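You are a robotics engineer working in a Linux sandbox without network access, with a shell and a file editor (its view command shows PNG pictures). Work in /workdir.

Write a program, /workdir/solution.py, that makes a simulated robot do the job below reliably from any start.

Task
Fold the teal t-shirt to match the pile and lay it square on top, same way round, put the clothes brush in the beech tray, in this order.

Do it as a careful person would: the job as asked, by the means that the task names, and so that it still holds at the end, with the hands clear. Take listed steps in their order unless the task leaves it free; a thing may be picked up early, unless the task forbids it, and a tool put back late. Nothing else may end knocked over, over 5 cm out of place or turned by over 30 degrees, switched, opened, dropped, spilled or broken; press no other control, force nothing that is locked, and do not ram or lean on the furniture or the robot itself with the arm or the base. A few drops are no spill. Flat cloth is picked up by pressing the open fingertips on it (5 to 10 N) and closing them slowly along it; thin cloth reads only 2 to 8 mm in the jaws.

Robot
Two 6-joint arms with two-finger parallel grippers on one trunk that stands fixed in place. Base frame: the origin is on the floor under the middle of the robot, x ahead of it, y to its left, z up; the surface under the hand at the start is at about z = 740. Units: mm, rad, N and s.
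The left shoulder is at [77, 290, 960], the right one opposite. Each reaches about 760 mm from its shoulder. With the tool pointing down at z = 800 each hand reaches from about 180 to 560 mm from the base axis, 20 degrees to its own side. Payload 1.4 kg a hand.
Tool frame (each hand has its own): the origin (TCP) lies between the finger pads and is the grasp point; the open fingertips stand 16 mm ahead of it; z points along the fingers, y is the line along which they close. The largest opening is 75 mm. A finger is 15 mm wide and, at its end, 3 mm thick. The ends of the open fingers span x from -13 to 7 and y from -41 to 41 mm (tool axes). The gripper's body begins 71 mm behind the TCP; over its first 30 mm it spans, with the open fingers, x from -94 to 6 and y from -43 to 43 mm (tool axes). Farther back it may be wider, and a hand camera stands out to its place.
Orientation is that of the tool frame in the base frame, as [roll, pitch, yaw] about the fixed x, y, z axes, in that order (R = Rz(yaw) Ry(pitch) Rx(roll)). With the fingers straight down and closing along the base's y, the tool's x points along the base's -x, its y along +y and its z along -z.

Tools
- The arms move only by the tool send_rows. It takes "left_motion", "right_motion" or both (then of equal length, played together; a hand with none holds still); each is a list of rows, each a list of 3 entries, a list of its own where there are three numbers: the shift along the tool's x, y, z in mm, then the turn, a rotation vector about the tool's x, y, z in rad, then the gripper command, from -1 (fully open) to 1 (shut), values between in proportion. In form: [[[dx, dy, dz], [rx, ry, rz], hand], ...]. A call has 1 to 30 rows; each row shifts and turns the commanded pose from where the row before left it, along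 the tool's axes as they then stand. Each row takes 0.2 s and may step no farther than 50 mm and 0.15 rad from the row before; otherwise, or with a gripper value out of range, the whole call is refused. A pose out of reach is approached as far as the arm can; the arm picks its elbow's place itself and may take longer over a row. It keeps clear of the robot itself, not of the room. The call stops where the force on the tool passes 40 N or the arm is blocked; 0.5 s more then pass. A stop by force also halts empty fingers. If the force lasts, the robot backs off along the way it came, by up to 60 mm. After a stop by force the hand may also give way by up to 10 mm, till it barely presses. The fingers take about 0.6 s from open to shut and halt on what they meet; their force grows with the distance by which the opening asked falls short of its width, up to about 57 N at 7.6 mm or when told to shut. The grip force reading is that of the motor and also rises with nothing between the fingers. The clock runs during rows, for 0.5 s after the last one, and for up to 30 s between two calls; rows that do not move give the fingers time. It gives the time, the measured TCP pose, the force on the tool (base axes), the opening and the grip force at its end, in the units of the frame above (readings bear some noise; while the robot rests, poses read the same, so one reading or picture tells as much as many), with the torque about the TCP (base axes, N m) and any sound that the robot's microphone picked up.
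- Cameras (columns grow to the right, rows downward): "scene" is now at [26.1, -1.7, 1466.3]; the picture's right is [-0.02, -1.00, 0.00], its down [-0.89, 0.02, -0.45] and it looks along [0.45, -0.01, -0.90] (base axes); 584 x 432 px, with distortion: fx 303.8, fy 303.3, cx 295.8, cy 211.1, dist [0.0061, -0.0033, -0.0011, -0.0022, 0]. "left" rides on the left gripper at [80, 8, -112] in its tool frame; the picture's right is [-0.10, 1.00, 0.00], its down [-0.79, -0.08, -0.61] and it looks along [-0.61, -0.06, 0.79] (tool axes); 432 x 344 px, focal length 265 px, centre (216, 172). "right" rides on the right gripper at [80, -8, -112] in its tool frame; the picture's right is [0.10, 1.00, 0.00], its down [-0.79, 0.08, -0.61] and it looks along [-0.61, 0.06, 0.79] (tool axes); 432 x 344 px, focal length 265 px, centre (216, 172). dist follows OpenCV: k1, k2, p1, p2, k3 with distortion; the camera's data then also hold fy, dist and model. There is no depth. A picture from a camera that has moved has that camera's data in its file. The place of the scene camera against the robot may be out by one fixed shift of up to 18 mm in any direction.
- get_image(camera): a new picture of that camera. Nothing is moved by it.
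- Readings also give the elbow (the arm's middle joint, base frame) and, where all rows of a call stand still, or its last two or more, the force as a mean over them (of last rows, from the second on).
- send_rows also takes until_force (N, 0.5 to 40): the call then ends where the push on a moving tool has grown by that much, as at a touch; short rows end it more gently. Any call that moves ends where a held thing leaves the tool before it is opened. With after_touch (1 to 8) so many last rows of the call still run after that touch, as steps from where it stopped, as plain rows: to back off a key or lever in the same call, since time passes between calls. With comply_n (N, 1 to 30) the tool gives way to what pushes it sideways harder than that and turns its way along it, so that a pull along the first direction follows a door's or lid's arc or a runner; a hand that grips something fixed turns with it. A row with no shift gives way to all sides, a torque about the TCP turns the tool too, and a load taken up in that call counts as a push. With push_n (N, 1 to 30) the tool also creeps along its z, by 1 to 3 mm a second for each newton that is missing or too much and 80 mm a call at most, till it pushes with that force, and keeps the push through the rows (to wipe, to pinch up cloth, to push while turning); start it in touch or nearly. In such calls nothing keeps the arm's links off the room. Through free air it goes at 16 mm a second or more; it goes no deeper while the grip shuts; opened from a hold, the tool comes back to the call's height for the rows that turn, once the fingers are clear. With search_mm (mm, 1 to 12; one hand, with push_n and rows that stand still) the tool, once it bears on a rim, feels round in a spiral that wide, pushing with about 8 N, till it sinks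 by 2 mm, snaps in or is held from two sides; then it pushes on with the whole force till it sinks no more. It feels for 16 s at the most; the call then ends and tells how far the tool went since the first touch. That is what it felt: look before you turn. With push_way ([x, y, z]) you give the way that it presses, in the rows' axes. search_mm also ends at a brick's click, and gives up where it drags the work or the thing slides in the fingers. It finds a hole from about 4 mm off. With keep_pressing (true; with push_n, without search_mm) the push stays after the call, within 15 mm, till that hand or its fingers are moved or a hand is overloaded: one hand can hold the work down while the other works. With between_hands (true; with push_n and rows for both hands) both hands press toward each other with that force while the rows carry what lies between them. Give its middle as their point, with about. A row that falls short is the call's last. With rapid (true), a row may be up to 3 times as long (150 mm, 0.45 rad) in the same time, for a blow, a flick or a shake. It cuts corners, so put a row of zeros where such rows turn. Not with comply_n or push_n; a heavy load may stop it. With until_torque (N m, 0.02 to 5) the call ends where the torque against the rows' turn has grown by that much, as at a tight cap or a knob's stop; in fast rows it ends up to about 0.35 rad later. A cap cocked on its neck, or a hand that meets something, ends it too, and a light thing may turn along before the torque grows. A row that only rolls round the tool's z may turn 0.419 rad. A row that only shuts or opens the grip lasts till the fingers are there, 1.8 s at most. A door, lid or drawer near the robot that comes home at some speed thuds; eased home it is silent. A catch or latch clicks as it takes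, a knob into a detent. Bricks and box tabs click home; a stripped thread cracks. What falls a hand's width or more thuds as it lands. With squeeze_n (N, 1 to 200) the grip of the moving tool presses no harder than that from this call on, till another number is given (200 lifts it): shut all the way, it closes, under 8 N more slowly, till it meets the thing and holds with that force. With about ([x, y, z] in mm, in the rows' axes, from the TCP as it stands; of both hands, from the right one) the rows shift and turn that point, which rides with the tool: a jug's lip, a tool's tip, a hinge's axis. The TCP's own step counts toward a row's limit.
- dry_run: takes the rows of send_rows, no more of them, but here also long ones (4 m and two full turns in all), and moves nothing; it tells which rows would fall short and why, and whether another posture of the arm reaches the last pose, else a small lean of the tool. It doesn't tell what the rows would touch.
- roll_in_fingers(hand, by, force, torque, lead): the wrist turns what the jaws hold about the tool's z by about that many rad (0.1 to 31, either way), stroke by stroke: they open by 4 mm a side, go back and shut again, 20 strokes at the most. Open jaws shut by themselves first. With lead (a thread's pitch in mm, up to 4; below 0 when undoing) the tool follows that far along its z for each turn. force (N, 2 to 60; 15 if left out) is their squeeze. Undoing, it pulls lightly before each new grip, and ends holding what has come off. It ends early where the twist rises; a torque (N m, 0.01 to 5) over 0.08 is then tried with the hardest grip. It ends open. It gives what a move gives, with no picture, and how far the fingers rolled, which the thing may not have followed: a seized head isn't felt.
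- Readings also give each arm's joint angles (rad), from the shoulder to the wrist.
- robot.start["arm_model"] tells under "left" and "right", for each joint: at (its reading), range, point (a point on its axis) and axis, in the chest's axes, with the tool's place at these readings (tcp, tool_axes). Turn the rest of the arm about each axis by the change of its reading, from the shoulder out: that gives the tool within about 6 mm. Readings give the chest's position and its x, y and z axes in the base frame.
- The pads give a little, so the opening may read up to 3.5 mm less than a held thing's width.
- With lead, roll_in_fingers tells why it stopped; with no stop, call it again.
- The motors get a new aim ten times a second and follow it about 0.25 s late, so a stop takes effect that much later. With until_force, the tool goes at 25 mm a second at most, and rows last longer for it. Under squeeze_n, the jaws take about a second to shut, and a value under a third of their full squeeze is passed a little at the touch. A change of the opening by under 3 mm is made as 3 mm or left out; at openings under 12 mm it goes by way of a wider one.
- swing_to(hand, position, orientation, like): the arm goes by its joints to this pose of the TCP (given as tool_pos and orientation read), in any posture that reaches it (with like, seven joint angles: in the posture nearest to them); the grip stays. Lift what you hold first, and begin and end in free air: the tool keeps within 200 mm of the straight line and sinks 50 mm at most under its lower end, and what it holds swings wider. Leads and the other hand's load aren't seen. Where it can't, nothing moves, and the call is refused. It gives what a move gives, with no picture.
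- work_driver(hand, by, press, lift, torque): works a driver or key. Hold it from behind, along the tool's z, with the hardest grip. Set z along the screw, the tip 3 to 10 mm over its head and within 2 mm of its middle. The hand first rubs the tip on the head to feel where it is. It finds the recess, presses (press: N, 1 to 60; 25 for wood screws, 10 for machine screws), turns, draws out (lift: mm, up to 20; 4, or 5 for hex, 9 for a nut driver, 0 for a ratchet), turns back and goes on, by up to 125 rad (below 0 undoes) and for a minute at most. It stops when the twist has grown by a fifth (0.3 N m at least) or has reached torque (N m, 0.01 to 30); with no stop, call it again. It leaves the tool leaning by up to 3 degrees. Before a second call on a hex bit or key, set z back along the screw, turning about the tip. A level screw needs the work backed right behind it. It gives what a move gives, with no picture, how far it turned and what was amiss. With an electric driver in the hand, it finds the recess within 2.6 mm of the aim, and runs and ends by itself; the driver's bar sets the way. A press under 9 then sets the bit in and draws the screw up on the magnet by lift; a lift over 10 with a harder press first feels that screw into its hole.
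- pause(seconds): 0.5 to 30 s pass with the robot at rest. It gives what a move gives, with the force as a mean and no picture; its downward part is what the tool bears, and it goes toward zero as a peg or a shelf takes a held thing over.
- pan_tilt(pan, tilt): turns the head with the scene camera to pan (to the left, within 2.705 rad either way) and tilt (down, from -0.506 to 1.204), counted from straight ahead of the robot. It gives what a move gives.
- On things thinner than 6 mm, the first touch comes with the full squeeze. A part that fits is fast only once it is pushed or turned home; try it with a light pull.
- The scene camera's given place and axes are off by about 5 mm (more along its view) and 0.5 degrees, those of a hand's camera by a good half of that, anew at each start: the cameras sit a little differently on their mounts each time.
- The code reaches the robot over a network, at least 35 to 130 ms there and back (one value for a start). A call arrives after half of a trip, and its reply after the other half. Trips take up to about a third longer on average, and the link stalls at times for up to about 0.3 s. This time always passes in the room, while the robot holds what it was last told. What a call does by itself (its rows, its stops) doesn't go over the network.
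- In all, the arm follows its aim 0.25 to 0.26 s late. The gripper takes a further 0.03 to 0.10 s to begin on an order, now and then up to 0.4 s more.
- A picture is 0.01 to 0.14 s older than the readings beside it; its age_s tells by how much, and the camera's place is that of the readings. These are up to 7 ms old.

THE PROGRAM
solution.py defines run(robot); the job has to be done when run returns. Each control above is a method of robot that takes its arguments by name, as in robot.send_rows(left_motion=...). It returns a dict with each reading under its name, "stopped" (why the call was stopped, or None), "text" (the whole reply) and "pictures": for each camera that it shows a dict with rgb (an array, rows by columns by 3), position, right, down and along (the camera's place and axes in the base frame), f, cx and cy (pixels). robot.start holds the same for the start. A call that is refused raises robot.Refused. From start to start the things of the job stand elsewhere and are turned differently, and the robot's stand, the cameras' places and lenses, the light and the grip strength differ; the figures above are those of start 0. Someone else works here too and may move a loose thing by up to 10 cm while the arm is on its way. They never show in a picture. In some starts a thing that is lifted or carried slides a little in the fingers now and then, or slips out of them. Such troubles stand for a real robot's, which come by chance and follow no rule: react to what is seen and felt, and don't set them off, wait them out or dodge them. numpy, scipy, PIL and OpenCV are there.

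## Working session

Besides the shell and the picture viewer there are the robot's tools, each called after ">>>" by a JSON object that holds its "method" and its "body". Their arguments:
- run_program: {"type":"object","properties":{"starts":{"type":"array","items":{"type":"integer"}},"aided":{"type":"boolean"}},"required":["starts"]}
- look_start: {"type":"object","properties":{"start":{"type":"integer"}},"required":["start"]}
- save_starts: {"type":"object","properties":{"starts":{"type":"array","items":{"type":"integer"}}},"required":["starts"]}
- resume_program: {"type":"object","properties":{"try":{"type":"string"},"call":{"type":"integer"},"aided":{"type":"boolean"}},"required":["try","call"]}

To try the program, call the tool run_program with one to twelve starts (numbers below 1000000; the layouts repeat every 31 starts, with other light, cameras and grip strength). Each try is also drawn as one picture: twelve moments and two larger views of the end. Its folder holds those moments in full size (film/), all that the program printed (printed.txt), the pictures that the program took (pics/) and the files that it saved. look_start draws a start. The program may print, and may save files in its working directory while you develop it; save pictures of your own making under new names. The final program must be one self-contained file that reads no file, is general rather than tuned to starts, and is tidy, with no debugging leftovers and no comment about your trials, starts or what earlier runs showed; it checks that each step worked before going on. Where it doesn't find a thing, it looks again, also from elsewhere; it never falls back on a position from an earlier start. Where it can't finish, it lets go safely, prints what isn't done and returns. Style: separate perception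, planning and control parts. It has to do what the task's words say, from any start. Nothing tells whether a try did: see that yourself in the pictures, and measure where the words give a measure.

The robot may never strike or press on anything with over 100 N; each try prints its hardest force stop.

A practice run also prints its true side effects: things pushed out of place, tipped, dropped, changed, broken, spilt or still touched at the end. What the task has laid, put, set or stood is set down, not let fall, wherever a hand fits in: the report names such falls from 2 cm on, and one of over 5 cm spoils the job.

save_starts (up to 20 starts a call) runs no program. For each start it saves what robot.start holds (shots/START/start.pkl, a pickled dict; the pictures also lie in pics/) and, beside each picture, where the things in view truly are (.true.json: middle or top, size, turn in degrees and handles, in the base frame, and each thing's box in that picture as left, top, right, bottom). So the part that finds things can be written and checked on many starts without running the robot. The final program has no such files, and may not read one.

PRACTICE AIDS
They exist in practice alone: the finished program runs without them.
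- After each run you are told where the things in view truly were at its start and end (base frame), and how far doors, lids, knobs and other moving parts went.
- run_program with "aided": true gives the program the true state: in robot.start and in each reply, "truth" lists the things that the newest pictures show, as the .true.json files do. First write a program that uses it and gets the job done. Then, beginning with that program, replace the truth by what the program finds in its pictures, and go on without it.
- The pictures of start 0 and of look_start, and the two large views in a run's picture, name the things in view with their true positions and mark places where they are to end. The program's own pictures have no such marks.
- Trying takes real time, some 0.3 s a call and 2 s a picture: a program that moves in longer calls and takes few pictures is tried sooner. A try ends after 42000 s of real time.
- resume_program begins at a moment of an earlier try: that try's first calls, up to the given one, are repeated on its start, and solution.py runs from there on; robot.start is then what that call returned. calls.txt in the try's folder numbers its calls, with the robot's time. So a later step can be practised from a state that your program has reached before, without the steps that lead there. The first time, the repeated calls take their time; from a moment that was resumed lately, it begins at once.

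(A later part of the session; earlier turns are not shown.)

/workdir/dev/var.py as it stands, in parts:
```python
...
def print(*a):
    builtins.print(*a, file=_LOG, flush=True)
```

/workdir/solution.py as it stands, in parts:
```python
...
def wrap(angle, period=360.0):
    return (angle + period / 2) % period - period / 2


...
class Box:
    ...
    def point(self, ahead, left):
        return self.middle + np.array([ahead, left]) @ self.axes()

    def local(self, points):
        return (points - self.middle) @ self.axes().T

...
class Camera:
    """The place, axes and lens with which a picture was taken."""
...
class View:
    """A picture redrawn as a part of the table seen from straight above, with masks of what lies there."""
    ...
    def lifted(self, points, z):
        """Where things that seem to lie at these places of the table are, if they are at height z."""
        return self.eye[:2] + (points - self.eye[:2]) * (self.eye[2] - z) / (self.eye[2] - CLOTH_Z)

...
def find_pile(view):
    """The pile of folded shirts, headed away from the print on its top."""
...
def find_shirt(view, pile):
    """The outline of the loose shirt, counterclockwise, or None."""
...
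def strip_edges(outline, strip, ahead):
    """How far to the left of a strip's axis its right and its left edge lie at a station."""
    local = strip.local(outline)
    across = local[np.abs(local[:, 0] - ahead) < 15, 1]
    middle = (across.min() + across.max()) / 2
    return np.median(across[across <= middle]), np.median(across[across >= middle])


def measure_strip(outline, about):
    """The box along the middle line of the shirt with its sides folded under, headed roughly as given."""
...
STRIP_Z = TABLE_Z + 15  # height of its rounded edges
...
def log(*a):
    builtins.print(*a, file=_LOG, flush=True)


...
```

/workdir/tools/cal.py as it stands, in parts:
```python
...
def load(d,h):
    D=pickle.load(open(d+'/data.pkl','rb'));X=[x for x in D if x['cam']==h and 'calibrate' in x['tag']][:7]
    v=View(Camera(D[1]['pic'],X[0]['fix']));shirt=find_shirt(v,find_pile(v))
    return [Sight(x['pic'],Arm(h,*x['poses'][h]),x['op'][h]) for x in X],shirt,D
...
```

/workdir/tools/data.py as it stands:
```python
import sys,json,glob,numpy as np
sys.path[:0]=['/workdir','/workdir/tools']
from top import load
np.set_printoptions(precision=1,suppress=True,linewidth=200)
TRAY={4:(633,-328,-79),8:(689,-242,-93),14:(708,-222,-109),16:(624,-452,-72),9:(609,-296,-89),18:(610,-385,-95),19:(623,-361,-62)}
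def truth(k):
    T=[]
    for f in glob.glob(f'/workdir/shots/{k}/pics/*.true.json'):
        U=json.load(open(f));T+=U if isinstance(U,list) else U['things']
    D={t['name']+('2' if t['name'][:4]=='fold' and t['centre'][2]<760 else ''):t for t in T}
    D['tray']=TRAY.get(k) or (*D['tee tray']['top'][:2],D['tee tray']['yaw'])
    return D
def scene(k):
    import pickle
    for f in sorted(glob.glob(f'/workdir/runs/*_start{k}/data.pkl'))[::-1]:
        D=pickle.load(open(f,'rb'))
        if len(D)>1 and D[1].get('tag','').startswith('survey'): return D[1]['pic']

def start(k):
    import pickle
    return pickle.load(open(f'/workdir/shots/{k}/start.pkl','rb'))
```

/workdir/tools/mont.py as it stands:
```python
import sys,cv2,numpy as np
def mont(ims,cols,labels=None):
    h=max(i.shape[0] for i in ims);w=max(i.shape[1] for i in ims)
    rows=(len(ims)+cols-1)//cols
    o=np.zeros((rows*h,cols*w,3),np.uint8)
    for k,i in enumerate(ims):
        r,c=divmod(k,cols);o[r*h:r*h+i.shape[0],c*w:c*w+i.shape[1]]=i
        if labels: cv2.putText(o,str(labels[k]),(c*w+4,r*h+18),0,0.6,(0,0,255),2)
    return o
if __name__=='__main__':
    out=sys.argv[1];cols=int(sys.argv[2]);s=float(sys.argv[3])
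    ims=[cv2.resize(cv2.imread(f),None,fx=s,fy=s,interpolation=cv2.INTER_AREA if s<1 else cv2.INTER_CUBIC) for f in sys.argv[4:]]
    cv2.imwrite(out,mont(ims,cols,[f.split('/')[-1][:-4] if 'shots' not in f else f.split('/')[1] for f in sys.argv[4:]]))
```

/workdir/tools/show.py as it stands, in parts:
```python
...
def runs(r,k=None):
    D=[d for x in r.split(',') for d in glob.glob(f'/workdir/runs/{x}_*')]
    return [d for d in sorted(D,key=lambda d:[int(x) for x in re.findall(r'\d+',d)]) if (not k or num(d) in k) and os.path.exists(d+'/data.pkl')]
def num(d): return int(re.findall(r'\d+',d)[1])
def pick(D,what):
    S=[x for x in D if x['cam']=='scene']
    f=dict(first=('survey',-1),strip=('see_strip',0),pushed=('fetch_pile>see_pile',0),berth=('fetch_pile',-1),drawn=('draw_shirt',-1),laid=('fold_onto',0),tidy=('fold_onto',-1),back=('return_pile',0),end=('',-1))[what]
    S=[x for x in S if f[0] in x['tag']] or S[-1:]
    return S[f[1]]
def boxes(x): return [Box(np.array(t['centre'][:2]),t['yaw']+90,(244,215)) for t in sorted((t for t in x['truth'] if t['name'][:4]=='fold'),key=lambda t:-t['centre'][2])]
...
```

>>> {"method": "run_program", "body": {"starts": [218,220,221,223,225,227,228,229,231,233,234,236], "aided": true}}

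```text
start 218: the program ran to its end; ended at 446 s after 223 calls; force stops 0; side effects: none; picture: runs/053_start218/film.png
truly, at the start (base frame, mm): teal t-shirt middle [438.0, 56.0, 747.0], its own corners (two of the hem, then the upper outer ends) [[274.0, 217.0, 742.0], [256.0, -67.0, 742.0], [472.0, -183.0, 742.0], [550.0, 281.0, 742.0]], the middle of its top edge [627.0, 27.0, 746.0], 67% lying open; clothes brush middle [266.0, 273.0, 756.0], turned -1.0 degrees; tee tray top [575.0, -381.0, 745.0], turned -78.0 degrees; folded teal t-shirt middle [311.0, -351.0, 771.0], turned -85.0 degrees; folded teal t-shirt middle [312.0, -344.0, 750.0], turned -88.0 degrees; beech tray middle [575.0, -381.0, 752.0], turned -78.0 degrees
truly, at the end (base frame, mm): teal t-shirt middle [324.0, -339.0, 792.0], its own corners (two of the hem, then the upper outer ends) [[414.0, -302.0, 792.0], [431.0, -392.0, 790.0], [360.0, -287.0, 791.0], [385.0, -385.0, 795.0]], the middle of its top edge [446.0, -328.0, 773.0], 29% lying open; clothes brush middle [580.0, -387.0, 761.0], turned 13.0 degrees; tee tray top [575.0, -381.0, 745.0], turned -78.0 degrees; folded teal t-shirt middle [321.0, -342.0, 771.0], turned -90.0 degrees; folded teal t-shirt middle [342.0, -337.0, 750.0], turned -87.0 degrees; wheel knob middle [420.0, 530.0, 749.0], turned -90.0 degrees; yellow slider middle [422.0, 602.0, 757.0], turned -102.0 degrees; beech tray middle [575.0, -381.0, 752.0], turned -78.0 degrees

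start 220: the program ran to its end; ended at 286 s after 138 calls; force stops 0; side effects: none; picture: runs/053_start220/film.png
truly, at the start (base frame, mm): teal t-shirt middle [497.0, 57.0, 747.0], its own corners (two of the hem, then the upper outer ends) [[337.0, 222.0, 742.0], [312.0, -61.0, 742.0], [525.0, -183.0, 742.0], [614.0, 280.0, 742.0]], the middle of its top edge [686.0, 24.0, 746.0], 67% lying open; clothes brush middle [392.0, 383.0, 756.0], turned 70.0 degrees; tee tray top [750.0, -297.0, 745.0], turned -105.0 degrees; folded teal t-shirt middle [411.0, -357.0, 771.0], turned -89.0 degrees; folded teal t-shirt middle [408.0, -353.0, 750.0], turned -91.0 degrees; wheel knob middle [520.0, 530.0, 749.0], turned -90.0 degrees
truly, at the end (base frame, mm): teal t-shirt middle [406.0, -362.0, 793.0], its own corners (two of the hem, then the upper outer ends) [[513.0, -336.0, 786.0], [504.0, -393.0, 791.0], [462.0, -330.0, 791.0], [455.0, -409.0, 796.0]], the middle of its top edge [531.0, -359.0, 783.0], 29% lying open; clothes brush middle [760.0, -299.0, 761.0], turned 166.0 degrees; tee tray top [749.0, -297.0, 745.0], turned -105.0 degrees; folded teal t-shirt middle [420.0, -361.0, 771.0], turned -89.0 degrees; folded teal t-shirt middle [424.0, -354.0, 750.0], turned -87.0 degrees; wheel knob middle [520.0, 530.0, 749.0], turned -90.0 degrees

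start 221: the program ran to its end; ended at 280 s after 135 calls; force stops 0; side effects: none; picture: runs/053_start221/film.png
truly, at the start (base frame, mm): teal t-shirt middle [450.0, 96.0, 747.0], its own corners (two of the hem, then the upper outer ends) [[286.0, 257.0, 742.0], [268.0, -27.0, 742.0], [484.0, -143.0, 742.0], [562.0, 321.0, 742.0]], the middle of its top edge [639.0, 68.0, 746.0], 67% lying open; clothes brush middle [423.0, 406.0, 756.0], turned -74.0 degrees; tee tray top [633.0, -328.0, 745.0], turned -79.0 degrees; folded teal t-shirt middle [359.0, -341.0, 771.0], turned -90.0 degrees; folded teal t-shirt middle [356.0, -338.0, 750.0], turned -92.0 degrees; beech tray middle [633.0, -328.0, 752.0], turned -79.0 degrees
truly, at the end (base frame, mm): teal t-shirt middle [377.0, -346.0, 793.0], its own corners (two of the hem, then the upper outer ends) [[474.0, -313.0, 788.0], [481.0, -381.0, 779.0], [426.0, -289.0, 793.0], [438.0, -386.0, 796.0]], the middle of its top edge [491.0, -327.0, 766.0], 27% lying open; clothes brush middle [622.0, -319.0, 761.0], turned 10.0 degrees; tee tray top [633.0, -328.0, 745.0], turned -79.0 degrees; folded teal t-shirt middle [345.0, -341.0, 771.0], turned -88.0 degrees; folded teal t-shirt middle [393.0, -335.0, 750.0], turned -86.0 degrees

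start 223: the program ran to its end; ended at 278 s after 136 calls; force stops 0; side effects: none; picture: runs/053_start223/film.png
truly, at the start (base frame, mm): teal t-shirt middle [453.0, 49.0, 747.0], its own corners (two of the hem, then the upper outer ends) [[303.0, 223.0, 742.0], [261.0, -59.0, 742.0], [467.0, -193.0, 742.0], [583.0, 264.0, 742.0]], the middle of its top edge [639.0, 5.0, 746.0], 67% lying open; clothes brush middle [281.0, 395.0, 756.0], turned 95.0 degrees; tee tray top [619.0, -286.0, 745.0], turned -120.0 degrees; folded teal t-shirt middle [310.0, -354.0, 771.0], turned -92.0 degrees; folded teal t-shirt middle [307.0, -353.0, 750.0], turned -95.0 degrees; wheel knob middle [420.0, 530.0, 749.0], turned -90.0 degrees; beech tray middle [619.0, -286.0, 752.0], turned -120.0 degrees
truly, at the end (base frame, mm): teal t-shirt middle [315.0, -351.0, 794.0], its own corners (two of the hem, then the upper outer ends) [[416.0, -325.0, 790.0], [425.0, -413.0, 787.0], [361.0, -292.0, 791.0], [371.0, -403.0, 796.0]], the middle of its top edge [436.0, -352.0, 774.0], 27% lying open; clothes brush middle [627.0, -279.0, 761.0], turned 150.0 degrees; tee tray top [619.0, -286.0, 745.0], turned -120.0 degrees; folded teal t-shirt middle [311.0, -352.0, 771.0], turned -92.0 degrees; folded teal t-shirt middle [331.0, -349.0, 750.0], turned -90.0 degrees; wheel knob middle [420.0, 530.0, 749.0], turned -90.0 degrees; yellow slider middle [422.0, 602.0, 757.0], turned -102.0 degrees

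start 225: the program ran to its end; ended at 280 s after 130 calls; force stops 0; side effects: none; picture: runs/053_start225/film.png
truly, at the start (base frame, mm): teal t-shirt middle [499.0, 105.0, 747.0], its own corners (two of the hem, then the upper outer ends) [[317.0, 245.0, 742.0], [334.0, -39.0, 742.0], [563.0, -128.0, 742.0], [583.0, 343.0, 742.0]], the middle of its top edge [691.0, 101.0, 746.0], 66% lying open; clothes brush middle [487.0, 445.0, 756.0], turned -88.0 degrees; folded teal t-shirt middle [357.0, -293.0, 771.0], turned -91.0 degrees; folded teal t-shirt middle [354.0, -291.0, 750.0], turned -94.0 degrees; wheel knob middle [470.0, 580.0, 749.0], turned -90.0 degrees; yellow slider middle [472.0, 652.0, 757.0], turned -102.0 degrees; red slider middle [472.0, 735.0, 757.0], turned -82.0 degrees; stop peg middle [545.0, 680.0, 755.0], turned -90.0 degrees
truly, at the end (base frame, mm): teal t-shirt middle [354.0, -294.0, 792.0], its own corners (two of the hem, then the upper outer ends) [[455.0, -257.0, 790.0], [460.0, -368.0, 789.0], [414.0, -269.0, 789.0], [412.0, -341.0, 793.0]], the middle of its top edge [476.0, -308.0, 783.0], 30% lying open; clothes brush middle [691.0, -250.0, 761.0], turned 175.0 degrees; tee tray top [689.0, -242.0, 745.0], turned -93.0 degrees; folded teal t-shirt middle [369.0, -290.0, 750.0], turned -91.0 degrees; wheel knob middle [470.0, 580.0, 749.0], turned -90.0 degrees

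start 227: the program ran to its end; ended at 271 s after 131 calls; force stops 0; side effects: none; picture: runs/053_start227/film.png
truly, at the start (base frame, mm): teal t-shirt middle [380.0, 161.0, 747.0], its own corners (two of the hem, then the upper outer ends) [[215.0, 321.0, 742.0], [199.0, 37.0, 742.0], [416.0, -78.0, 742.0], [490.0, 387.0, 742.0]], the middle of its top edge [570.0, 134.0, 746.0], 66% lying open; clothes brush middle [310.0, 463.0, 756.0], turned -21.0 degrees; tee tray top [531.0, -172.0, 745.0], turned -100.0 degrees; folded teal t-shirt middle [312.0, -294.0, 771.0], turned -88.0 degrees; folded teal t-shirt middle [309.0, -290.0, 750.0], turned -91.0 degrees; wheel knob middle [420.0, 630.0, 749.0], turned -90.0 degrees; beech tray middle [531.0, -172.0, 752.0], turned -100.0 degrees; yellow slider middle [422.0, 702.0, 757.0], turned -102.0 degrees; red slider middle [422.0, 785.0, 757.0], turned -82.0 degrees; stop peg middle [495.0, 730.0, 755.0], turned -90.0 degrees
truly, at the end (base frame, mm): teal t-shirt middle [314.0, -292.0, 793.0], its own corners (two of the hem, then the upper outer ends) [[416.0, -257.0, 789.0], [421.0, -347.0, 789.0], [375.0, -251.0, 791.0], [359.0, -344.0, 798.0]], the middle of its top edge [436.0, -286.0, 783.0], 28% lying open; clothes brush middle [530.0, -162.0, 761.0], turned -9.0 degrees; tee tray top [531.0, -172.0, 745.0], turned -100.0 degrees; folded teal t-shirt middle [337.0, -291.0, 750.0], turned -87.0 degrees; beech tray middle [531.0, -172.0, 752.0], turned -100.0 degrees

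start 228: the program ran to its end; ended at 290 s after 134 calls; force stops 0; side effects: none; picture: runs/053_start228/film.png
truly, at the start (base frame, mm): teal t-shirt middle [516.0, 96.0, 747.0], its own corners (two of the hem, then the upper outer ends) [[355.0, 260.0, 742.0], [332.0, -24.0, 742.0], [546.0, -144.0, 742.0], [632.0, 320.0, 742.0]], the middle of its top edge [705.0, 64.0, 746.0], 67% lying open; clothes brush middle [431.0, 441.0, 756.0], turned -138.0 degrees; tee tray top [664.0, -284.0, 745.0], turned -102.0 degrees; folded teal t-shirt middle [411.0, -302.0, 771.0], turned -91.0 degrees; folded teal t-shirt middle [408.0, -300.0, 750.0], turned -93.0 degrees
truly, at the end (base frame, mm): teal t-shirt middle [401.0, -305.0, 792.0], its own corners (two of the hem, then the upper outer ends) [[508.0, -274.0, 789.0], [516.0, -341.0, 791.0], [442.0, -248.0, 791.0], [449.0, -359.0, 796.0]], the middle of its top edge [524.0, -314.0, 788.0], 28% lying open; clothes brush middle [666.0, -293.0, 761.0], turned 166.0 degrees; tee tray top [664.0, -284.0, 745.0], turned -102.0 degrees; folded teal t-shirt middle [412.0, -305.0, 771.0], turned -89.0 degrees; folded teal t-shirt middle [412.0, -303.0, 750.0], turned -89.0 degrees

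start 229: the program ran to its end; ended at 284 s after 136 calls; force stops 0; side effects: none; picture: runs/053_start229/film.png
truly, at the start (base frame, mm): teal t-shirt middle [434.0, 37.0, 747.0], its own corners (two of the hem, then the upper outer ends) [[270.0, 198.0, 742.0], [252.0, -86.0, 742.0], [468.0, -202.0, 743.0], [546.0, 262.0, 743.0]], the middle of its top edge [623.0, 9.0, 746.0], 67% lying open; clothes brush middle [429.0, 329.0, 756.0], turned 33.0 degrees; tee tray top [625.0, -296.0, 745.0], turned -76.0 degrees; folded teal t-shirt middle [361.0, -416.0, 771.0], turned -89.0 degrees; folded teal t-shirt middle [358.0, -412.0, 750.0], turned -91.0 degrees; beech tray middle [625.0, -296.0, 752.0], turned -76.0 degrees
truly, at the end (base frame, mm): teal t-shirt middle [348.0, -418.0, 794.0], its own corners (two of the hem, then the upper outer ends) [[458.0, -385.0, 791.0], [452.0, -478.0, 789.0], [394.0, -370.0, 792.0], [397.0, -470.0, 796.0]], the middle of its top edge [474.0, -413.0, 783.0], 28% lying open; clothes brush middle [621.0, -290.0, 761.0], turned -167.0 degrees; tee tray top [625.0, -296.0, 745.0], turned -76.0 degrees; folded teal t-shirt middle [359.0, -415.0, 771.0], turned -87.0 degrees; folded teal t-shirt middle [369.0, -411.0, 750.0], turned -87.0 degrees; wheel knob middle [470.0, 530.0, 749.0], turned -90.0 degrees

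start 231: the program ran to its end; ended at 273 s after 134 calls; force stops 0; side effects: none; picture: runs/053_start231/film.png
truly, at the start (base frame, mm): teal t-shirt middle [453.0, 79.0, 747.0], its own corners (two of the hem, then the upper outer ends) [[290.0, 241.0, 742.0], [270.0, -43.0, 742.0], [486.0, -160.0, 742.0], [566.0, 304.0, 742.0]], the middle of its top edge [642.0, 50.0, 746.0], 66% lying open; clothes brush middle [371.0, 373.0, 756.0], turned -37.0 degrees; tee tray top [708.0, -222.0, 745.0], turned -109.0 degrees; folded teal t-shirt middle [361.0, -311.0, 771.0], turned -89.0 degrees; folded teal t-shirt middle [358.0, -307.0, 750.0], turned -91.0 degrees
truly, at the end (base frame, mm): teal t-shirt middle [360.0, -314.0, 793.0], its own corners (two of the hem, then the upper outer ends) [[461.0, -277.0, 791.0], [473.0, -369.0, 789.0], [399.0, -274.0, 791.0], [416.0, -356.0, 797.0]], the middle of its top edge [482.0, -320.0, 783.0], 29% lying open; clothes brush middle [725.0, -206.0, 761.0], turned -19.0 degrees; tee tray top [708.0, -222.0, 745.0], turned -109.0 degrees; folded teal t-shirt middle [369.0, -310.0, 771.0], turned -89.0 degrees; folded teal t-shirt middle [380.0, -307.0, 750.0], turned -87.0 degrees

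start 233: the program ran to its end; ended at 326 s after 161 calls; force stops 0; side effects: none; picture: runs/053_start233/film.png
truly, at the start (base frame, mm): teal t-shirt middle [509.0, -53.0, 747.0], its own corners (two of the hem, then the upper outer ends) [[351.0, 114.0, 742.0], [322.0, -169.0, 742.0], [534.0, -293.0, 742.0], [629.0, 168.0, 742.0]], the middle of its top edge [697.0, -88.0, 746.0], 67% lying open; clothes brush middle [460.0, 302.0, 756.0], turned -80.0 degrees; tee tray top [624.0, -452.0, 745.0], turned -72.0 degrees; folded teal t-shirt middle [357.0, -476.0, 771.0], turned -87.0 degrees; folded teal t-shirt middle [356.0, -471.0, 750.0], turned -89.0 degrees; wheel knob middle [470.0, 430.0, 749.0], turned -90.0 degrees
truly, at the end (base frame, mm): teal t-shirt middle [363.0, -476.0, 792.0], its own corners (two of the hem, then the upper outer ends) [[458.0, -442.0, 789.0], [469.0, -540.0, 789.0], [394.0, -427.0, 791.0], [417.0, -526.0, 802.0]], the middle of its top edge [488.0, -480.0, 776.0], 29% lying open; clothes brush middle [619.0, -468.0, 761.0], turned -165.0 degrees; tee tray top [621.0, -452.0, 745.0], turned -72.0 degrees; folded teal t-shirt middle [363.0, -472.0, 771.0], turned -86.0 degrees; folded teal t-shirt middle [379.0, -466.0, 750.0], turned -85.0 degrees; wheel knob middle [470.0, 430.0, 749.0], turned -90.0 degrees; yellow slider middle [472.0, 502.0, 757.0], turned -102.0 degrees

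start 234: the program ran to its end; ended at 275 s after 130 calls; force stops 0; side effects: none; picture: runs/053_start234/film.png
truly, at the start (base frame, mm): teal t-shirt middle [468.0, 86.0, 747.0], its own corners (two of the hem, then the upper outer ends) [[298.0, 241.0, 742.0], [291.0, -44.0, 742.0], [511.0, -152.0, 742.0], [571.0, 316.0, 742.0]], the middle of its top edge [658.0, 65.0, 746.0], 67% lying open; clothes brush middle [445.0, 414.0, 756.0], turned 134.0 degrees; folded teal t-shirt middle [356.0, -302.0, 771.0], turned -88.0 degrees; folded teal t-shirt middle [353.0, -297.0, 750.0], turned -91.0 degrees
truly, at the end (base frame, mm): teal t-shirt middle [352.0, -299.0, 793.0], its own corners (two of the hem, then the upper outer ends) [[459.0, -261.0, 789.0], [469.0, -347.0, 789.0], [406.0, -263.0, 791.0], [403.0, -341.0, 801.0]], the middle of its top edge [471.0, -307.0, 785.0], 28% lying open; clothes brush middle [599.0, -356.0, 761.0], turned -10.0 degrees; tee tray top [601.0, -346.0, 745.0], turned -100.0 degrees; folded teal t-shirt middle [373.0, -298.0, 750.0], turned -88.0 degrees; wheel knob middle [470.0, 580.0, 749.0], turned -90.0 degrees

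start 236: the program ran to its end; ended at 293 s after 141 calls; force stops 0; side effects: none; picture: runs/053_start236/film.png
truly, at the start (base frame, mm): teal t-shirt middle [464.0, -69.0, 747.0], its own corners (two of the hem, then the upper outer ends) [[301.0, 93.0, 742.0], [281.0, -191.0, 742.0], [496.0, -308.0, 742.0], [577.0, 156.0, 742.0]], the middle of its top edge [653.0, -99.0, 746.0], 66% lying open; clothes brush middle [366.0, 276.0, 756.0], turned -103.0 degrees; folded teal t-shirt middle [362.0, -476.0, 771.0], turned -91.0 degrees; folded teal t-shirt middle [359.0, -474.0, 750.0], turned -94.0 degrees; wheel knob middle [470.0, 430.0, 749.0], turned -90.0 degrees
truly, at the end (base frame, mm): teal t-shirt middle [369.0, -474.0, 793.0], its own corners (two of the hem, then the upper outer ends) [[469.0, -445.0, 790.0], [479.0, -548.0, 790.0], [416.0, -432.0, 791.0], [427.0, -523.0, 794.0]], the middle of its top edge [492.0, -479.0, 780.0], 29% lying open; clothes brush middle [628.0, -369.0, 761.0], turned -152.0 degrees; tee tray top [623.0, -362.0, 745.0], turned -62.0 degrees; folded teal t-shirt middle [369.0, -478.0, 771.0], turned -92.0 degrees; folded teal t-shirt middle [389.0, -471.0, 750.0], turned -88.0 degrees; wheel knob middle [470.0, 430.0, 749.0], turned -90.0 degrees; yellow slider middle [472.0, 502.0, 757.0], turned -102.0 degrees
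```

```bash
cd /workdir; python3 tools/rep.py 053; python3 tools/wid.py 053; python3 tools/show.py 053 laid,end -s 0.75; cat tools/rep.py | head -60
```

```text
218: r3.9 l2.9 l2.6 r4.4 | strip 77 110 91 112 gap 27 | top L113 R88 a111,132 fold L98 R99 a-110,-92 neck 125 14 hem 93 110 z44
      berth 3 -0 -3 drag -15 5 -6 back 9 150 -1/21 152 5 end 11 8 -5/30 6 1 brush 7 4 0 0 
220: r2.8 l1.8 l6.3 r3.1 | strip 108 85 104 86 gap 20 | top L109 R106 a95,100 fold L104 R88 a-120,-114 neck 111 0 hem 93 83 z41
      berth 6 4 -3 drag 0 0 0 back -11 154 -6/-14 153 -2 end 9 -4 0/16 -1 4 brush -1 11 0 0 
221: r4.5 l2.4 l6.3 r4.9 | strip 85 118 92 106 gap 21 | top L115 R104 a130,151 fold L83 R98 a-83,-69 neck 146 9 hem 130 135 z42
      berth 7 -5 -2 drag -39 10 -7 back -42 156 -7/-0 144 0 end -14 -0 2/37 4 6 brush -11 -9 0 0 
223: r2.8 l2.4 l4.4 r3.2 | strip 103 81 102 100 gap 23 | top L104 R97 a117,126 fold L88 R97 a-107,-78 neck 125 4 hem 104 116 z46
      berth 5 4 -4 drag -17 2 -5 back -10 158 0/6 161 6 end 1 2 0/24 6 5 brush -10 3 0 0 
225: r2.9 l2.6 l2.7 r3.0 | strip 114 83 112 103 gap 24 | top L89 R134 a103,83 fold L107 R81 a-115,-133 neck 107 -16 hem 85 92 z39
      berth 4 -0 -3 drag 0 0 0 back 4 89 -2/7 89 1 end 12 3 0 brush 8 2 0 0 
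227: r4.1 l3.8 l5.8 r4.2 | strip 103 80 102 98 gap 27 | top L112 R109 a93,102 fold L95 R77 a-126,-118 neck 111 12 hem 91 96 z39
      berth 7 5 -4 drag 0 0 0 back 10 98 -3/19 101 3 end 13 -4 -2/28 -1 4 brush -10 -3 0 0 
228: r3.8 l2.2 l6.5 r4.9 | strip 75 100 103 96 gap 22 | top L98 R112 a96,98 fold L92 R83 a-120,-118 neck 112 -11 hem 97 103 z41
      berth 5 1 -5 drag 0 0 0 back -6 97 -2/-8 94 -1 end 1 -3 2/4 -3 4 brush 8 4 0 0 
229: r3.2 l1.7 l3.4 r3.0 | strip 91 91 105 95 gap 21 | top L105 R115 a97,102 fold L104 R92 a-105,-115 neck 115 -4 hem 100 90 z39
      berth 6 -2 -2 drag 0 0 0 back 10 220 0/13 219 2 end -2 1 2/11 1 4 brush -7 -2 0 0 
231: r3.2 l2.9 l2.2 r2.9 l4.3 | strip 83 110 100 110 gap 26 | top L104 R122 a100,98 fold L98 R97 a-118,-111 neck 113 -12 hem 93 103 z43
      berth 4 -0 -4 drag -3 0 -2 back -10 127 4/-1 131 8 end 8 1 0/22 0 4 brush -21 11 0 0 
233: r3.1 l2.9 l5.4 r3.1 | strip 107 62 107 102 gap 21 | top L83 R106 a125,121 fold L103 R97 a-104,-112 neck 124 -17 hem 97 101 z37
      berth 7 -4 -2 drag -6 1 -2 back 19 263 2/26 267 5 end 6 4 1/23 5 4 brush 15 -7 0 0 TEXT1
234: r2.8 l3.9 l5.3 r3.6 | strip 98 90 101 102 gap 28 | top L109 R116 a94,95 fold L100 R91 a-124,-105 neck 109 -6 hem 98 106 z40
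      berth 6 -1 -2 drag -1 -0 0 back 1 98 -2/9 97 2 end 6 -1 -1/20 -1 3 brush 10 -0 0 0 
236: r4.3 l1.7 l4.6 r4.0 | strip 87 108 99 110 gap 26 | top L112 R109 a104,115 fold L98 R86 a-112,-101 neck 123 3 hem 99 112 z41
      berth 7 5 -3 drag -13 1 -3 back -12 260 -6/-6 262 2 end 7 -2 -1/30 5 6 brush 9 1 0 0 
 218 L  -18  -10   -9 R  181  182  190 W  199  192  199 hem   67  142 slv   17  142  138  171 neck   81 z 23.0 r3.9l2.9 > 3.9 2.9 mid 
 220 L   -7   -6  -10 R  189  185  173 W  196  191  183 hem   64  107 slv   30  149  145  163 neck   89 z 24.0 r2.8l1.8 > 2.8 1.8 mid 
 221 L  -12   -4   -2 R  187  185  185 W  199  189  187 hem   72  125 slv   23  147  158  172 neck   86 z 23.0 r4.5l2.4 > 3.8 2.1 mid 
 223 L   -2   -1   -9 R  179  180  182 W  182  181  191 hem   64  129 slv    5  157  134  164 neck   89 z 25.0 r2.8l2.4 > 2.4 2.4 mid 
 225 L  -18  -15  -12 R  183  184  187 W  200  199  200 hem   61  156 slv   24  140  140  170 neck   84 z 23.0 r2.9l2.6 > 2.6 2.6 mid 
 227 L   -6   -5   -9 R  181  183  183 W  186  188  193 hem   61  135 slv   15  156  148  168 neck   85 z 24.0 r4.1l3.8 > 4.0 3.6 mid 
 228 L  -11  -10   -8 R  171  177  185 W  182  187  193 hem   67  130 slv   -0  145  133  160 neck   81 z 23.0 r3.8l2.2 > 3.4 2.0 mid 
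 229 L   -6   -1   -9 R  180  191  188 W  186  192  198 hem   64  138 slv   23  153  134  168 neck   86 z 24.0 r3.2l1.7 > 2.9 1.7 mid 
 231 L  -16  -13  -12 R  183  180  184 W  199  192  196 hem   65  150 slv   21  142  140  165 neck   84 z 24.0 r3.2l2.9 > 2.9 2.2 mid 
 233 L  -19  -15  -11 R  172  182  184 W  191  197  195 hem   68  150 slv   22  142  139  166 neck   85 z 21.0 r3.1l2.9 > 3.0 2.7 mid 
 234 L  -13   -7   -8 R  175  178  186 W  188  184  194 hem   66  142 slv    9  148  134  168 neck   85 z 24.0 r2.8l3.9 > 2.8 3.6 mid 
 236 L  -13   -8  -10 R  185  181  186 W  197  189  196 hem   65  154 slv   20  149  139  164 neck   88 z 23.0 r4.3l1.7 > 3.0 1.7 mid 
053 mean  -12   -8   -9  180  182  185  192  190  194   65  138   17  147  140  167   85
053 sd      5    5    3    5    4    4    7    5    5    3   13    8    5    7    3    3
"""rep.py RUN : one line a start: pinches, strip, berth error, packet against the top box, pile against its start"""
import sys;sys.path.insert(0,'/workdir/tools')
from show import *
I=lambda v:' '.join(f'{x:.0f}' for x in np.ravel(v))
def shirt(x): return next((t for t in x['truth'] if t['name'].startswith('teal')),None)
def packet(x):
    B=boxes(x);t=shirt(x)
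    if not B or not t: return '-'
    c=B[0].local(np.array(t['corners'])[:,:2]);c=[c[np.argmax(c@d)] for d in ((1,1),(1,-1),(-1,1),(-1,-1))]
    h=B[0].local(np.array(t['own_corners'])[:2,:2])
    return f"top L{c[0][1]:.0f} R{-c[1][1]:.0f} a{c[0][0]:.0f},{c[1][0]:.0f} fold L{c[2][1]:.0f} R{-c[3][1]:.0f} a{c[2][0]:.0f},{c[3][0]:.0f} neck {I(B[0].local(np.array(t['neck'][:2])))} hem {I(h[:,0])} z{t['top_z']-776:.0f}"
def rel(B,ref): return '/'.join(I([*r.local(b.middle),wrap(b.heading-r.heading)]) for b,r in zip(B,ref))
if __name__=='__main__':
  for d in runs(sys.argv[1],[int(k) for k in sys.argv[2:]]):
    D=pickle.load(open(d+'/data.pkl','rb'));L=open(d+'/log.txt').read()
    s=f"{num(d)}: "+' '.join(h[0]+o for h,o in re.findall(r'PINCH (\w+) .* ([\d.]+)\n',L))
    x=pick(D,'berth');t=shirt(x);B=boxes(x)
    if t and B:
        c=B[0].local(np.array(t['corners'])[:,:2]);c=np.array([c[np.argmax(c@d)] for d in ((1,1),(1,-1),(-1,1),(-1,-1))]);s+=f" | strip {I(c[:,1]*[1,-1,1,-1])} gap {c[2:,0].mean()-117:.0f}"
    s+=' | '+packet(pick(D,'end'))+'\n      berth '+rel(B[1:],B)+' drag '+rel(boxes(pick(D,'laid'))[:1],B)+' back '+rel(boxes(pick(D,'back')),boxes(D[1]))+' end '+rel(boxes(pick(D,'end')),boxes(D[1]))
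    T={t['name']:t for t in pick(D,'end')['truth']};b=T.get('clothes brush');tr=T.get('tee tray')
    if b and tr: s+=' brush '+I([*Box(np.array(tr['top'][:2]),tr['yaw'],0).local(np.array(b['centre'][:2])),b['centre'][2]-761,b['tilt']])
    print(s,'TEXT%d'%L.count('TEXT') if 'TEXT' in L else '')
```

View /workdir/v/a.png

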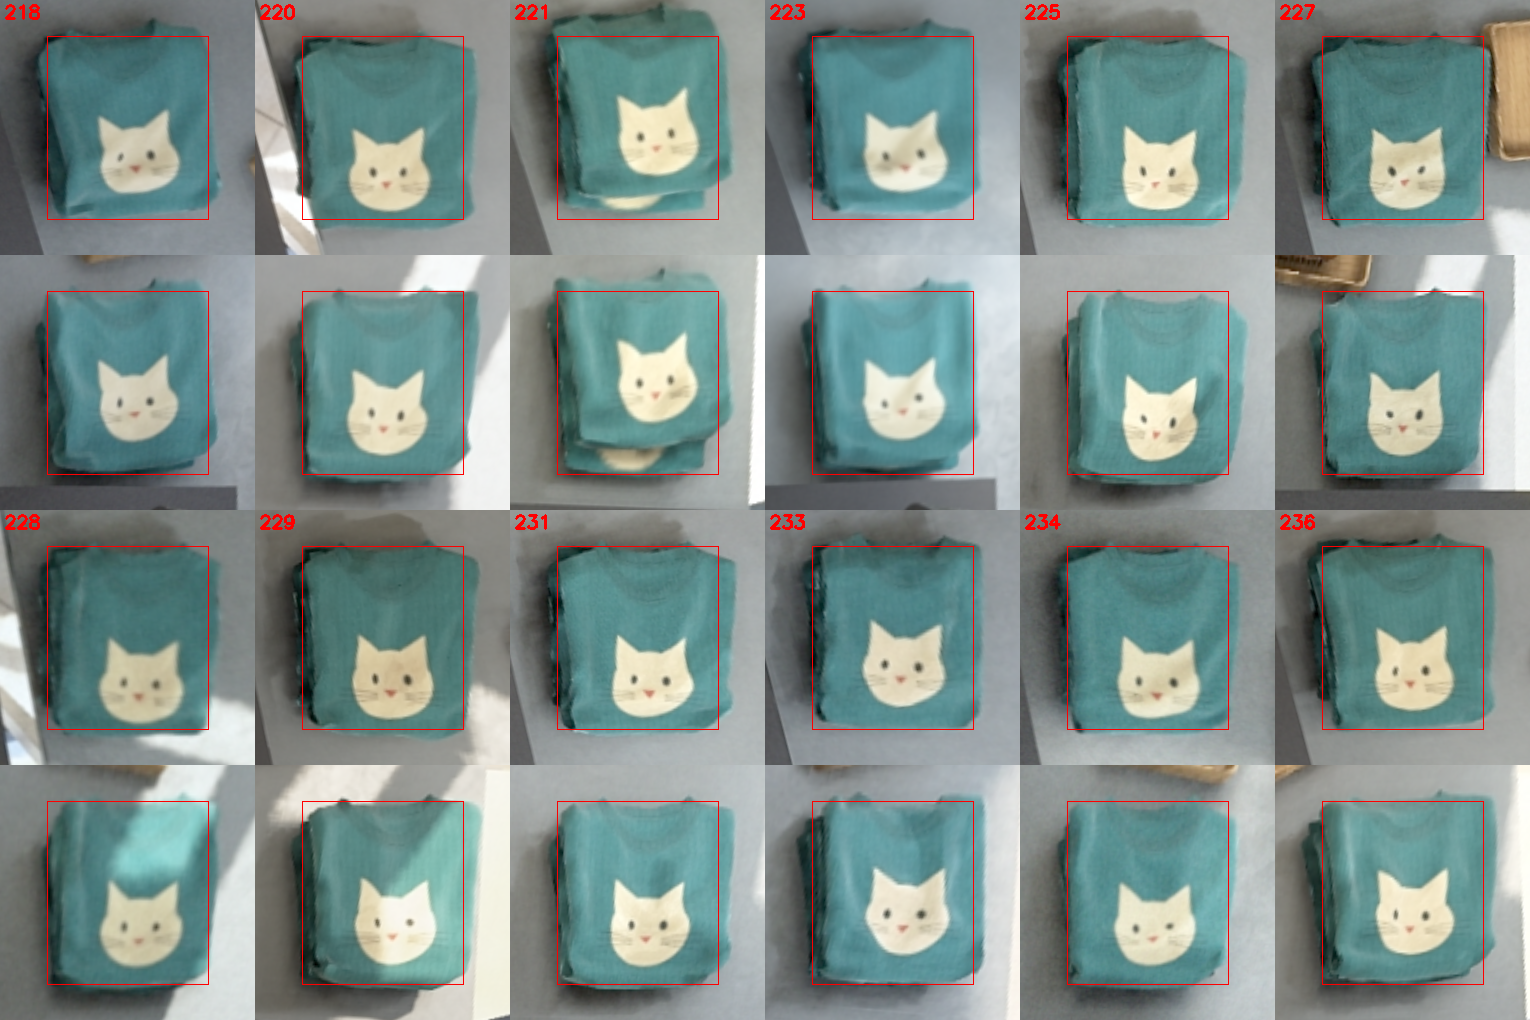

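```bash
cd /workdir && cat tools/show.py | head -50 && cat > tools/drag.py <<'E'
import sys;sys.path.insert(0,'/workdir/tools')
from show import *
import solution
solution.log=lambda *a:None
sh=lambda x:next((t for t in x['truth'] if t['name'].startswith('teal')),None)
rows=[]
for d in runs(sys.argv[1]):
  try:
    r=int(d[14:17]);L=open(d+'/log.txt').read()
    D=pickle.load(open(d+'/data.pkl','rb'));x=pick(D,'berth');t=sh(x);B=boxes(x)
    y=pick(D,'laid');B1=boxes(y)
    if not t or len(B)<2: continue
    n=y['n'];y=next((y for y in D if y['cam']=='scene' and y['n']>=n and len(boxes(y))==2),None)
    drag=[*B[0].local(B1[0].middle),wrap(B1[0].heading-B[0].heading)] if len(B1)==2 else [np.nan]*3
    c=B[0].local(np.array(t['corners'])[:,:2]);c=np.array([c[np.argmax(c@q)] for q in ((-1,1),(-1,-1))])
    xs=pick(D,'strip');v=View(Camera(xs['pic'],xs['fix']));o0=find_shirt(v,find_pile(View(Camera(D[1]['pic'],xs['fix']))));o=v.lifted(o0,STRIP_Z);s=measure_strip(o,77)
    e=strip_edges(o,s,-200);eR,eL=(B[0].local(s.point(-200,k))[1] for k in e)
    h=B[0].local(np.array(t['own_corners'])[:2,:2])
    sh2=[*B[0].local(B[1].middle),wrap(B[1].heading-B[0].heading)]
    rows.append([r,num(d),*drag,c[0][1],-c[1][1],c[0][0]-117,c[1][0]-117,eL,-eR,h[0][0]-117,h[0][1],h[1][0]-117,h[1][1],*sh2,wrap(s.heading-B[0].heading)])
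  except Exception as e: print(d,repr(e)[:60])
A=np.array(rows);np.save('/workdir/dev/drag.npy',A)
print('run k | drag a l t | hemL hemR gapL gapR eL eR | own corners | shear | sang')
for a in A[np.argsort(A[:,2])][:int(sys.argv[2])]: print(' '.join(f'{v:4.0f}' for v in a))
m=A[:,2]<-5
for k in(m,A[:,2]>=-5): print(k.sum());print(' '.join(f'{v:4.0f}' for v in A[k].mean(0)));print(' '.join(f'{v:4.0f}' for v in A[k].std(0)))
E
python3 tools/drag.py 041,042,044,047,048,049,053 26 | grep -v NOTE
```

```text
"""show.py RUN what[,what] [-k starts] : rectified crops (strip, berth, laid, end) with the true boxes"""
import sys,glob,re,pickle,argparse
sys.path.insert(0,'/workdir/tools')
from data import *
from solution import *
from mont import mont
def runs(r,k=None):
    D=[d for x in r.split(',') for d in glob.glob(f'/workdir/runs/{x}_*')]
    return [d for d in sorted(D,key=lambda d:[int(x) for x in re.findall(r'\d+',d)]) if (not k or num(d) in k) and os.path.exists(d+'/data.pkl')]
def num(d): return int(re.findall(r'\d+',d)[1])
def pick(D,what):
    S=[x for x in D if x['cam']=='scene']
    f=dict(first=('survey',-1),strip=('see_strip',0),pushed=('fetch_pile>see_pile',0),berth=('fetch_pile',-1),drawn=('draw_shirt',-1),laid=('fold_onto',0),tidy=('fold_onto',-1),back=('return_pile',0),end=('',-1))[what]
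    S=[x for x in S if f[0] in x['tag']] or S[-1:]
    return S[f[1]]
def boxes(x): return [Box(np.array(t['centre'][:2]),t['yaw']+90,(244,215)) for t in sorted((t for t in x['truth'] if t['name'][:4]=='fold'),key=lambda t:-t['centre'][2])]
def crop(x,b,half,z,s):
    A,L=np.meshgrid(np.arange(half[0],-half[0],-1/s),np.arange(half[1],-half[1],-1/s),indexing='ij')
    P=b.middle+np.stack([A,L],-1)@b.axes()
    return (255*(np.nan_to_num(Camera(x['pic'],x['fix'] if x['fix'] is not None else np.zeros(6)).colours(np.dstack([P,A*0+z])))[:,:,::-1]/255)**.7).astype('u1').copy()
if __name__=='__main__':
    a=argparse.ArgumentParser();a.add_argument('run');a.add_argument('t');a.add_argument('-k',type=int,nargs='*');a.add_argument('-s',type=float,default=.7);a.add_argument('-c',type=int,default=6);a=a.parse_args()
    ims=[];R=runs(a.run,a.k)
    for d in R:
        D=pickle.load(open(d+'/data.pkl','rb'));col=[]
        for w in a.t.split(','):
            x=pick(D,w);B=boxes(x)
            if w=='strip': im=crop(x,Box(np.array([424.,177]),77,0),(270,170),746,a.s)
            elif w in('first','drawn'): im=crop(x,Box(np.array([470.,40]),0,0),(280,330),746,a.s)
            elif w=='berth': im=crop(x,Box(np.array([394.,47]),77,0),(400,170),746,a.s)
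            else:
                if not B:
                    v=View(Camera(x['pic'],x['fix']));B=[follow_pile(v,[find_pile(v)],TOPPED_PILE)]
                im=crop(x,B[0],(170,170),793,a.s)
                for b,c in zip(B[:1],((0,0,255),)): cv2.polylines(im,[np.round((170-B[0].local(b.corners()))*a.s)[:,::-1].astype('i4')],True,c)
            col.append(im)
        ims.append(np.vstack(col) if len(R)>1 else mont(col,len(col)))
    cv2.imwrite('/workdir/v/a.png',mont(ims,min(a.c,len(ims)),[num(d) for d in R]))
run k | drag a l t | hemL hemR gapL gapR eL eR | own corners | shear | sang
  42   14  -62   14  -12  101  106   24   28   96   98   23   21   18  -69    4    2   -4   -1
  53  221  -39   10   -7   92  106   23   20   88   99   22   16   20  -38    7   -5   -2   -2
  42   11  -27    4   -4  107   98   27   19  106   98   24   35   15  -53    5    0   -3    1
  49  103  -17    2   -4  107   91   20   23  106   92   15   35   17  -46    5    5   -5    1
  53  223  -17    2   -5  102  100   31   16   96   95   22   23    9  -44    5    4   -4    0
  44  124  -17    2   -4   92   92   27   22   91   90   26   12   17  -35    6    2   -3    0
  44   11  -16    1   -5  112   98   23   18  106   95   21   34   17  -52    4   -0   -4    0
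  41    2  -16    4   -6   97  100   28   21   93   98   24   23   19  -43    5    3   -3   -0
  53  218  -15    5   -6   91  112   31   22   87  112   29   12   18  -62    3   -0   -3   -1
  41   19  -15    6   -7  102  107   21   20   97  106   21   24   22  -61    7    3   -3   -1
  41    1  -13    3   -4   97  101   26   22   95   98   27   21   19  -45    5    5   -4    1
  53  236  -13    1   -3   99  110   27   25   94  106   23   18   18  -72    7    5   -3   -1
  47   50  -10    3   -3   95  112   24   42   91   97   20   17   30  -69    7    4   -3   -1
  41   11   -9    3   -4  106   98   27   12  102  101   22   56   14  -53    4    2   -4   -1
  47   37   -7    3   -4   92  100   23   18   91   99   23   18   14  -43    7    2   -3    1
  53  233   -6    1   -2  107  102   19   23  104   91   16   21   17  -57    7   -4   -2    1
  42    2   -5    1   -3  101  107   25   35   95  101   23   24   23  -58    5    2   -3    1
  48   65   -4    1   -1  106   84   33   25  101   85   22   23   18  -27    6    0   -3    0
  42   16   -4   -1   -1   94  104   21   34   89   90   17    5   20  -48    7   -3   -2   -1
  53  231   -3    0   -2  100  110   27   25   95  101   24   22   16  -65    4   -0   -4   -2
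  42   12   -2    1   -1  104  103   30   23   98   99   29   23   18  -52    6   -2   -2   -0
  49  104   -2    1   -1  110  105   32   13   99  109   33   60    9  -71    5    1   -5   -2
  49   11   -2   -0   -1  106   99   29   18  100   97   26   28   16  -56    5   -0   -4   -1
  47   14   -2   -0   -1   96  112   29   26   93  101   26   17   20  -67    5    0   -4   -1
  49  186   -1    1    0  101   97   25   20   94  100   20   19   18  -51    5    4   -4   -0
  48   63   -1    1    0   87   90   24   17   81   99   20    0   20  -63    6    1   -3   -1
17
  46   89  -18    4   -5  100  102   25   23   96   99   22   24   18  -53    5    2   -3   -0
   5   94   14    3    2    6    6    3    7    6    6    3   10    4   11    1    3    1    1
67
  46   65   -0    0   -0  101   99   25   23   96   97   23   24   19  -52    6    1   -3   -0
   4   70    1    0    0    7    9    4    6    6    7    4   13    6   14    1    2    1    1
```

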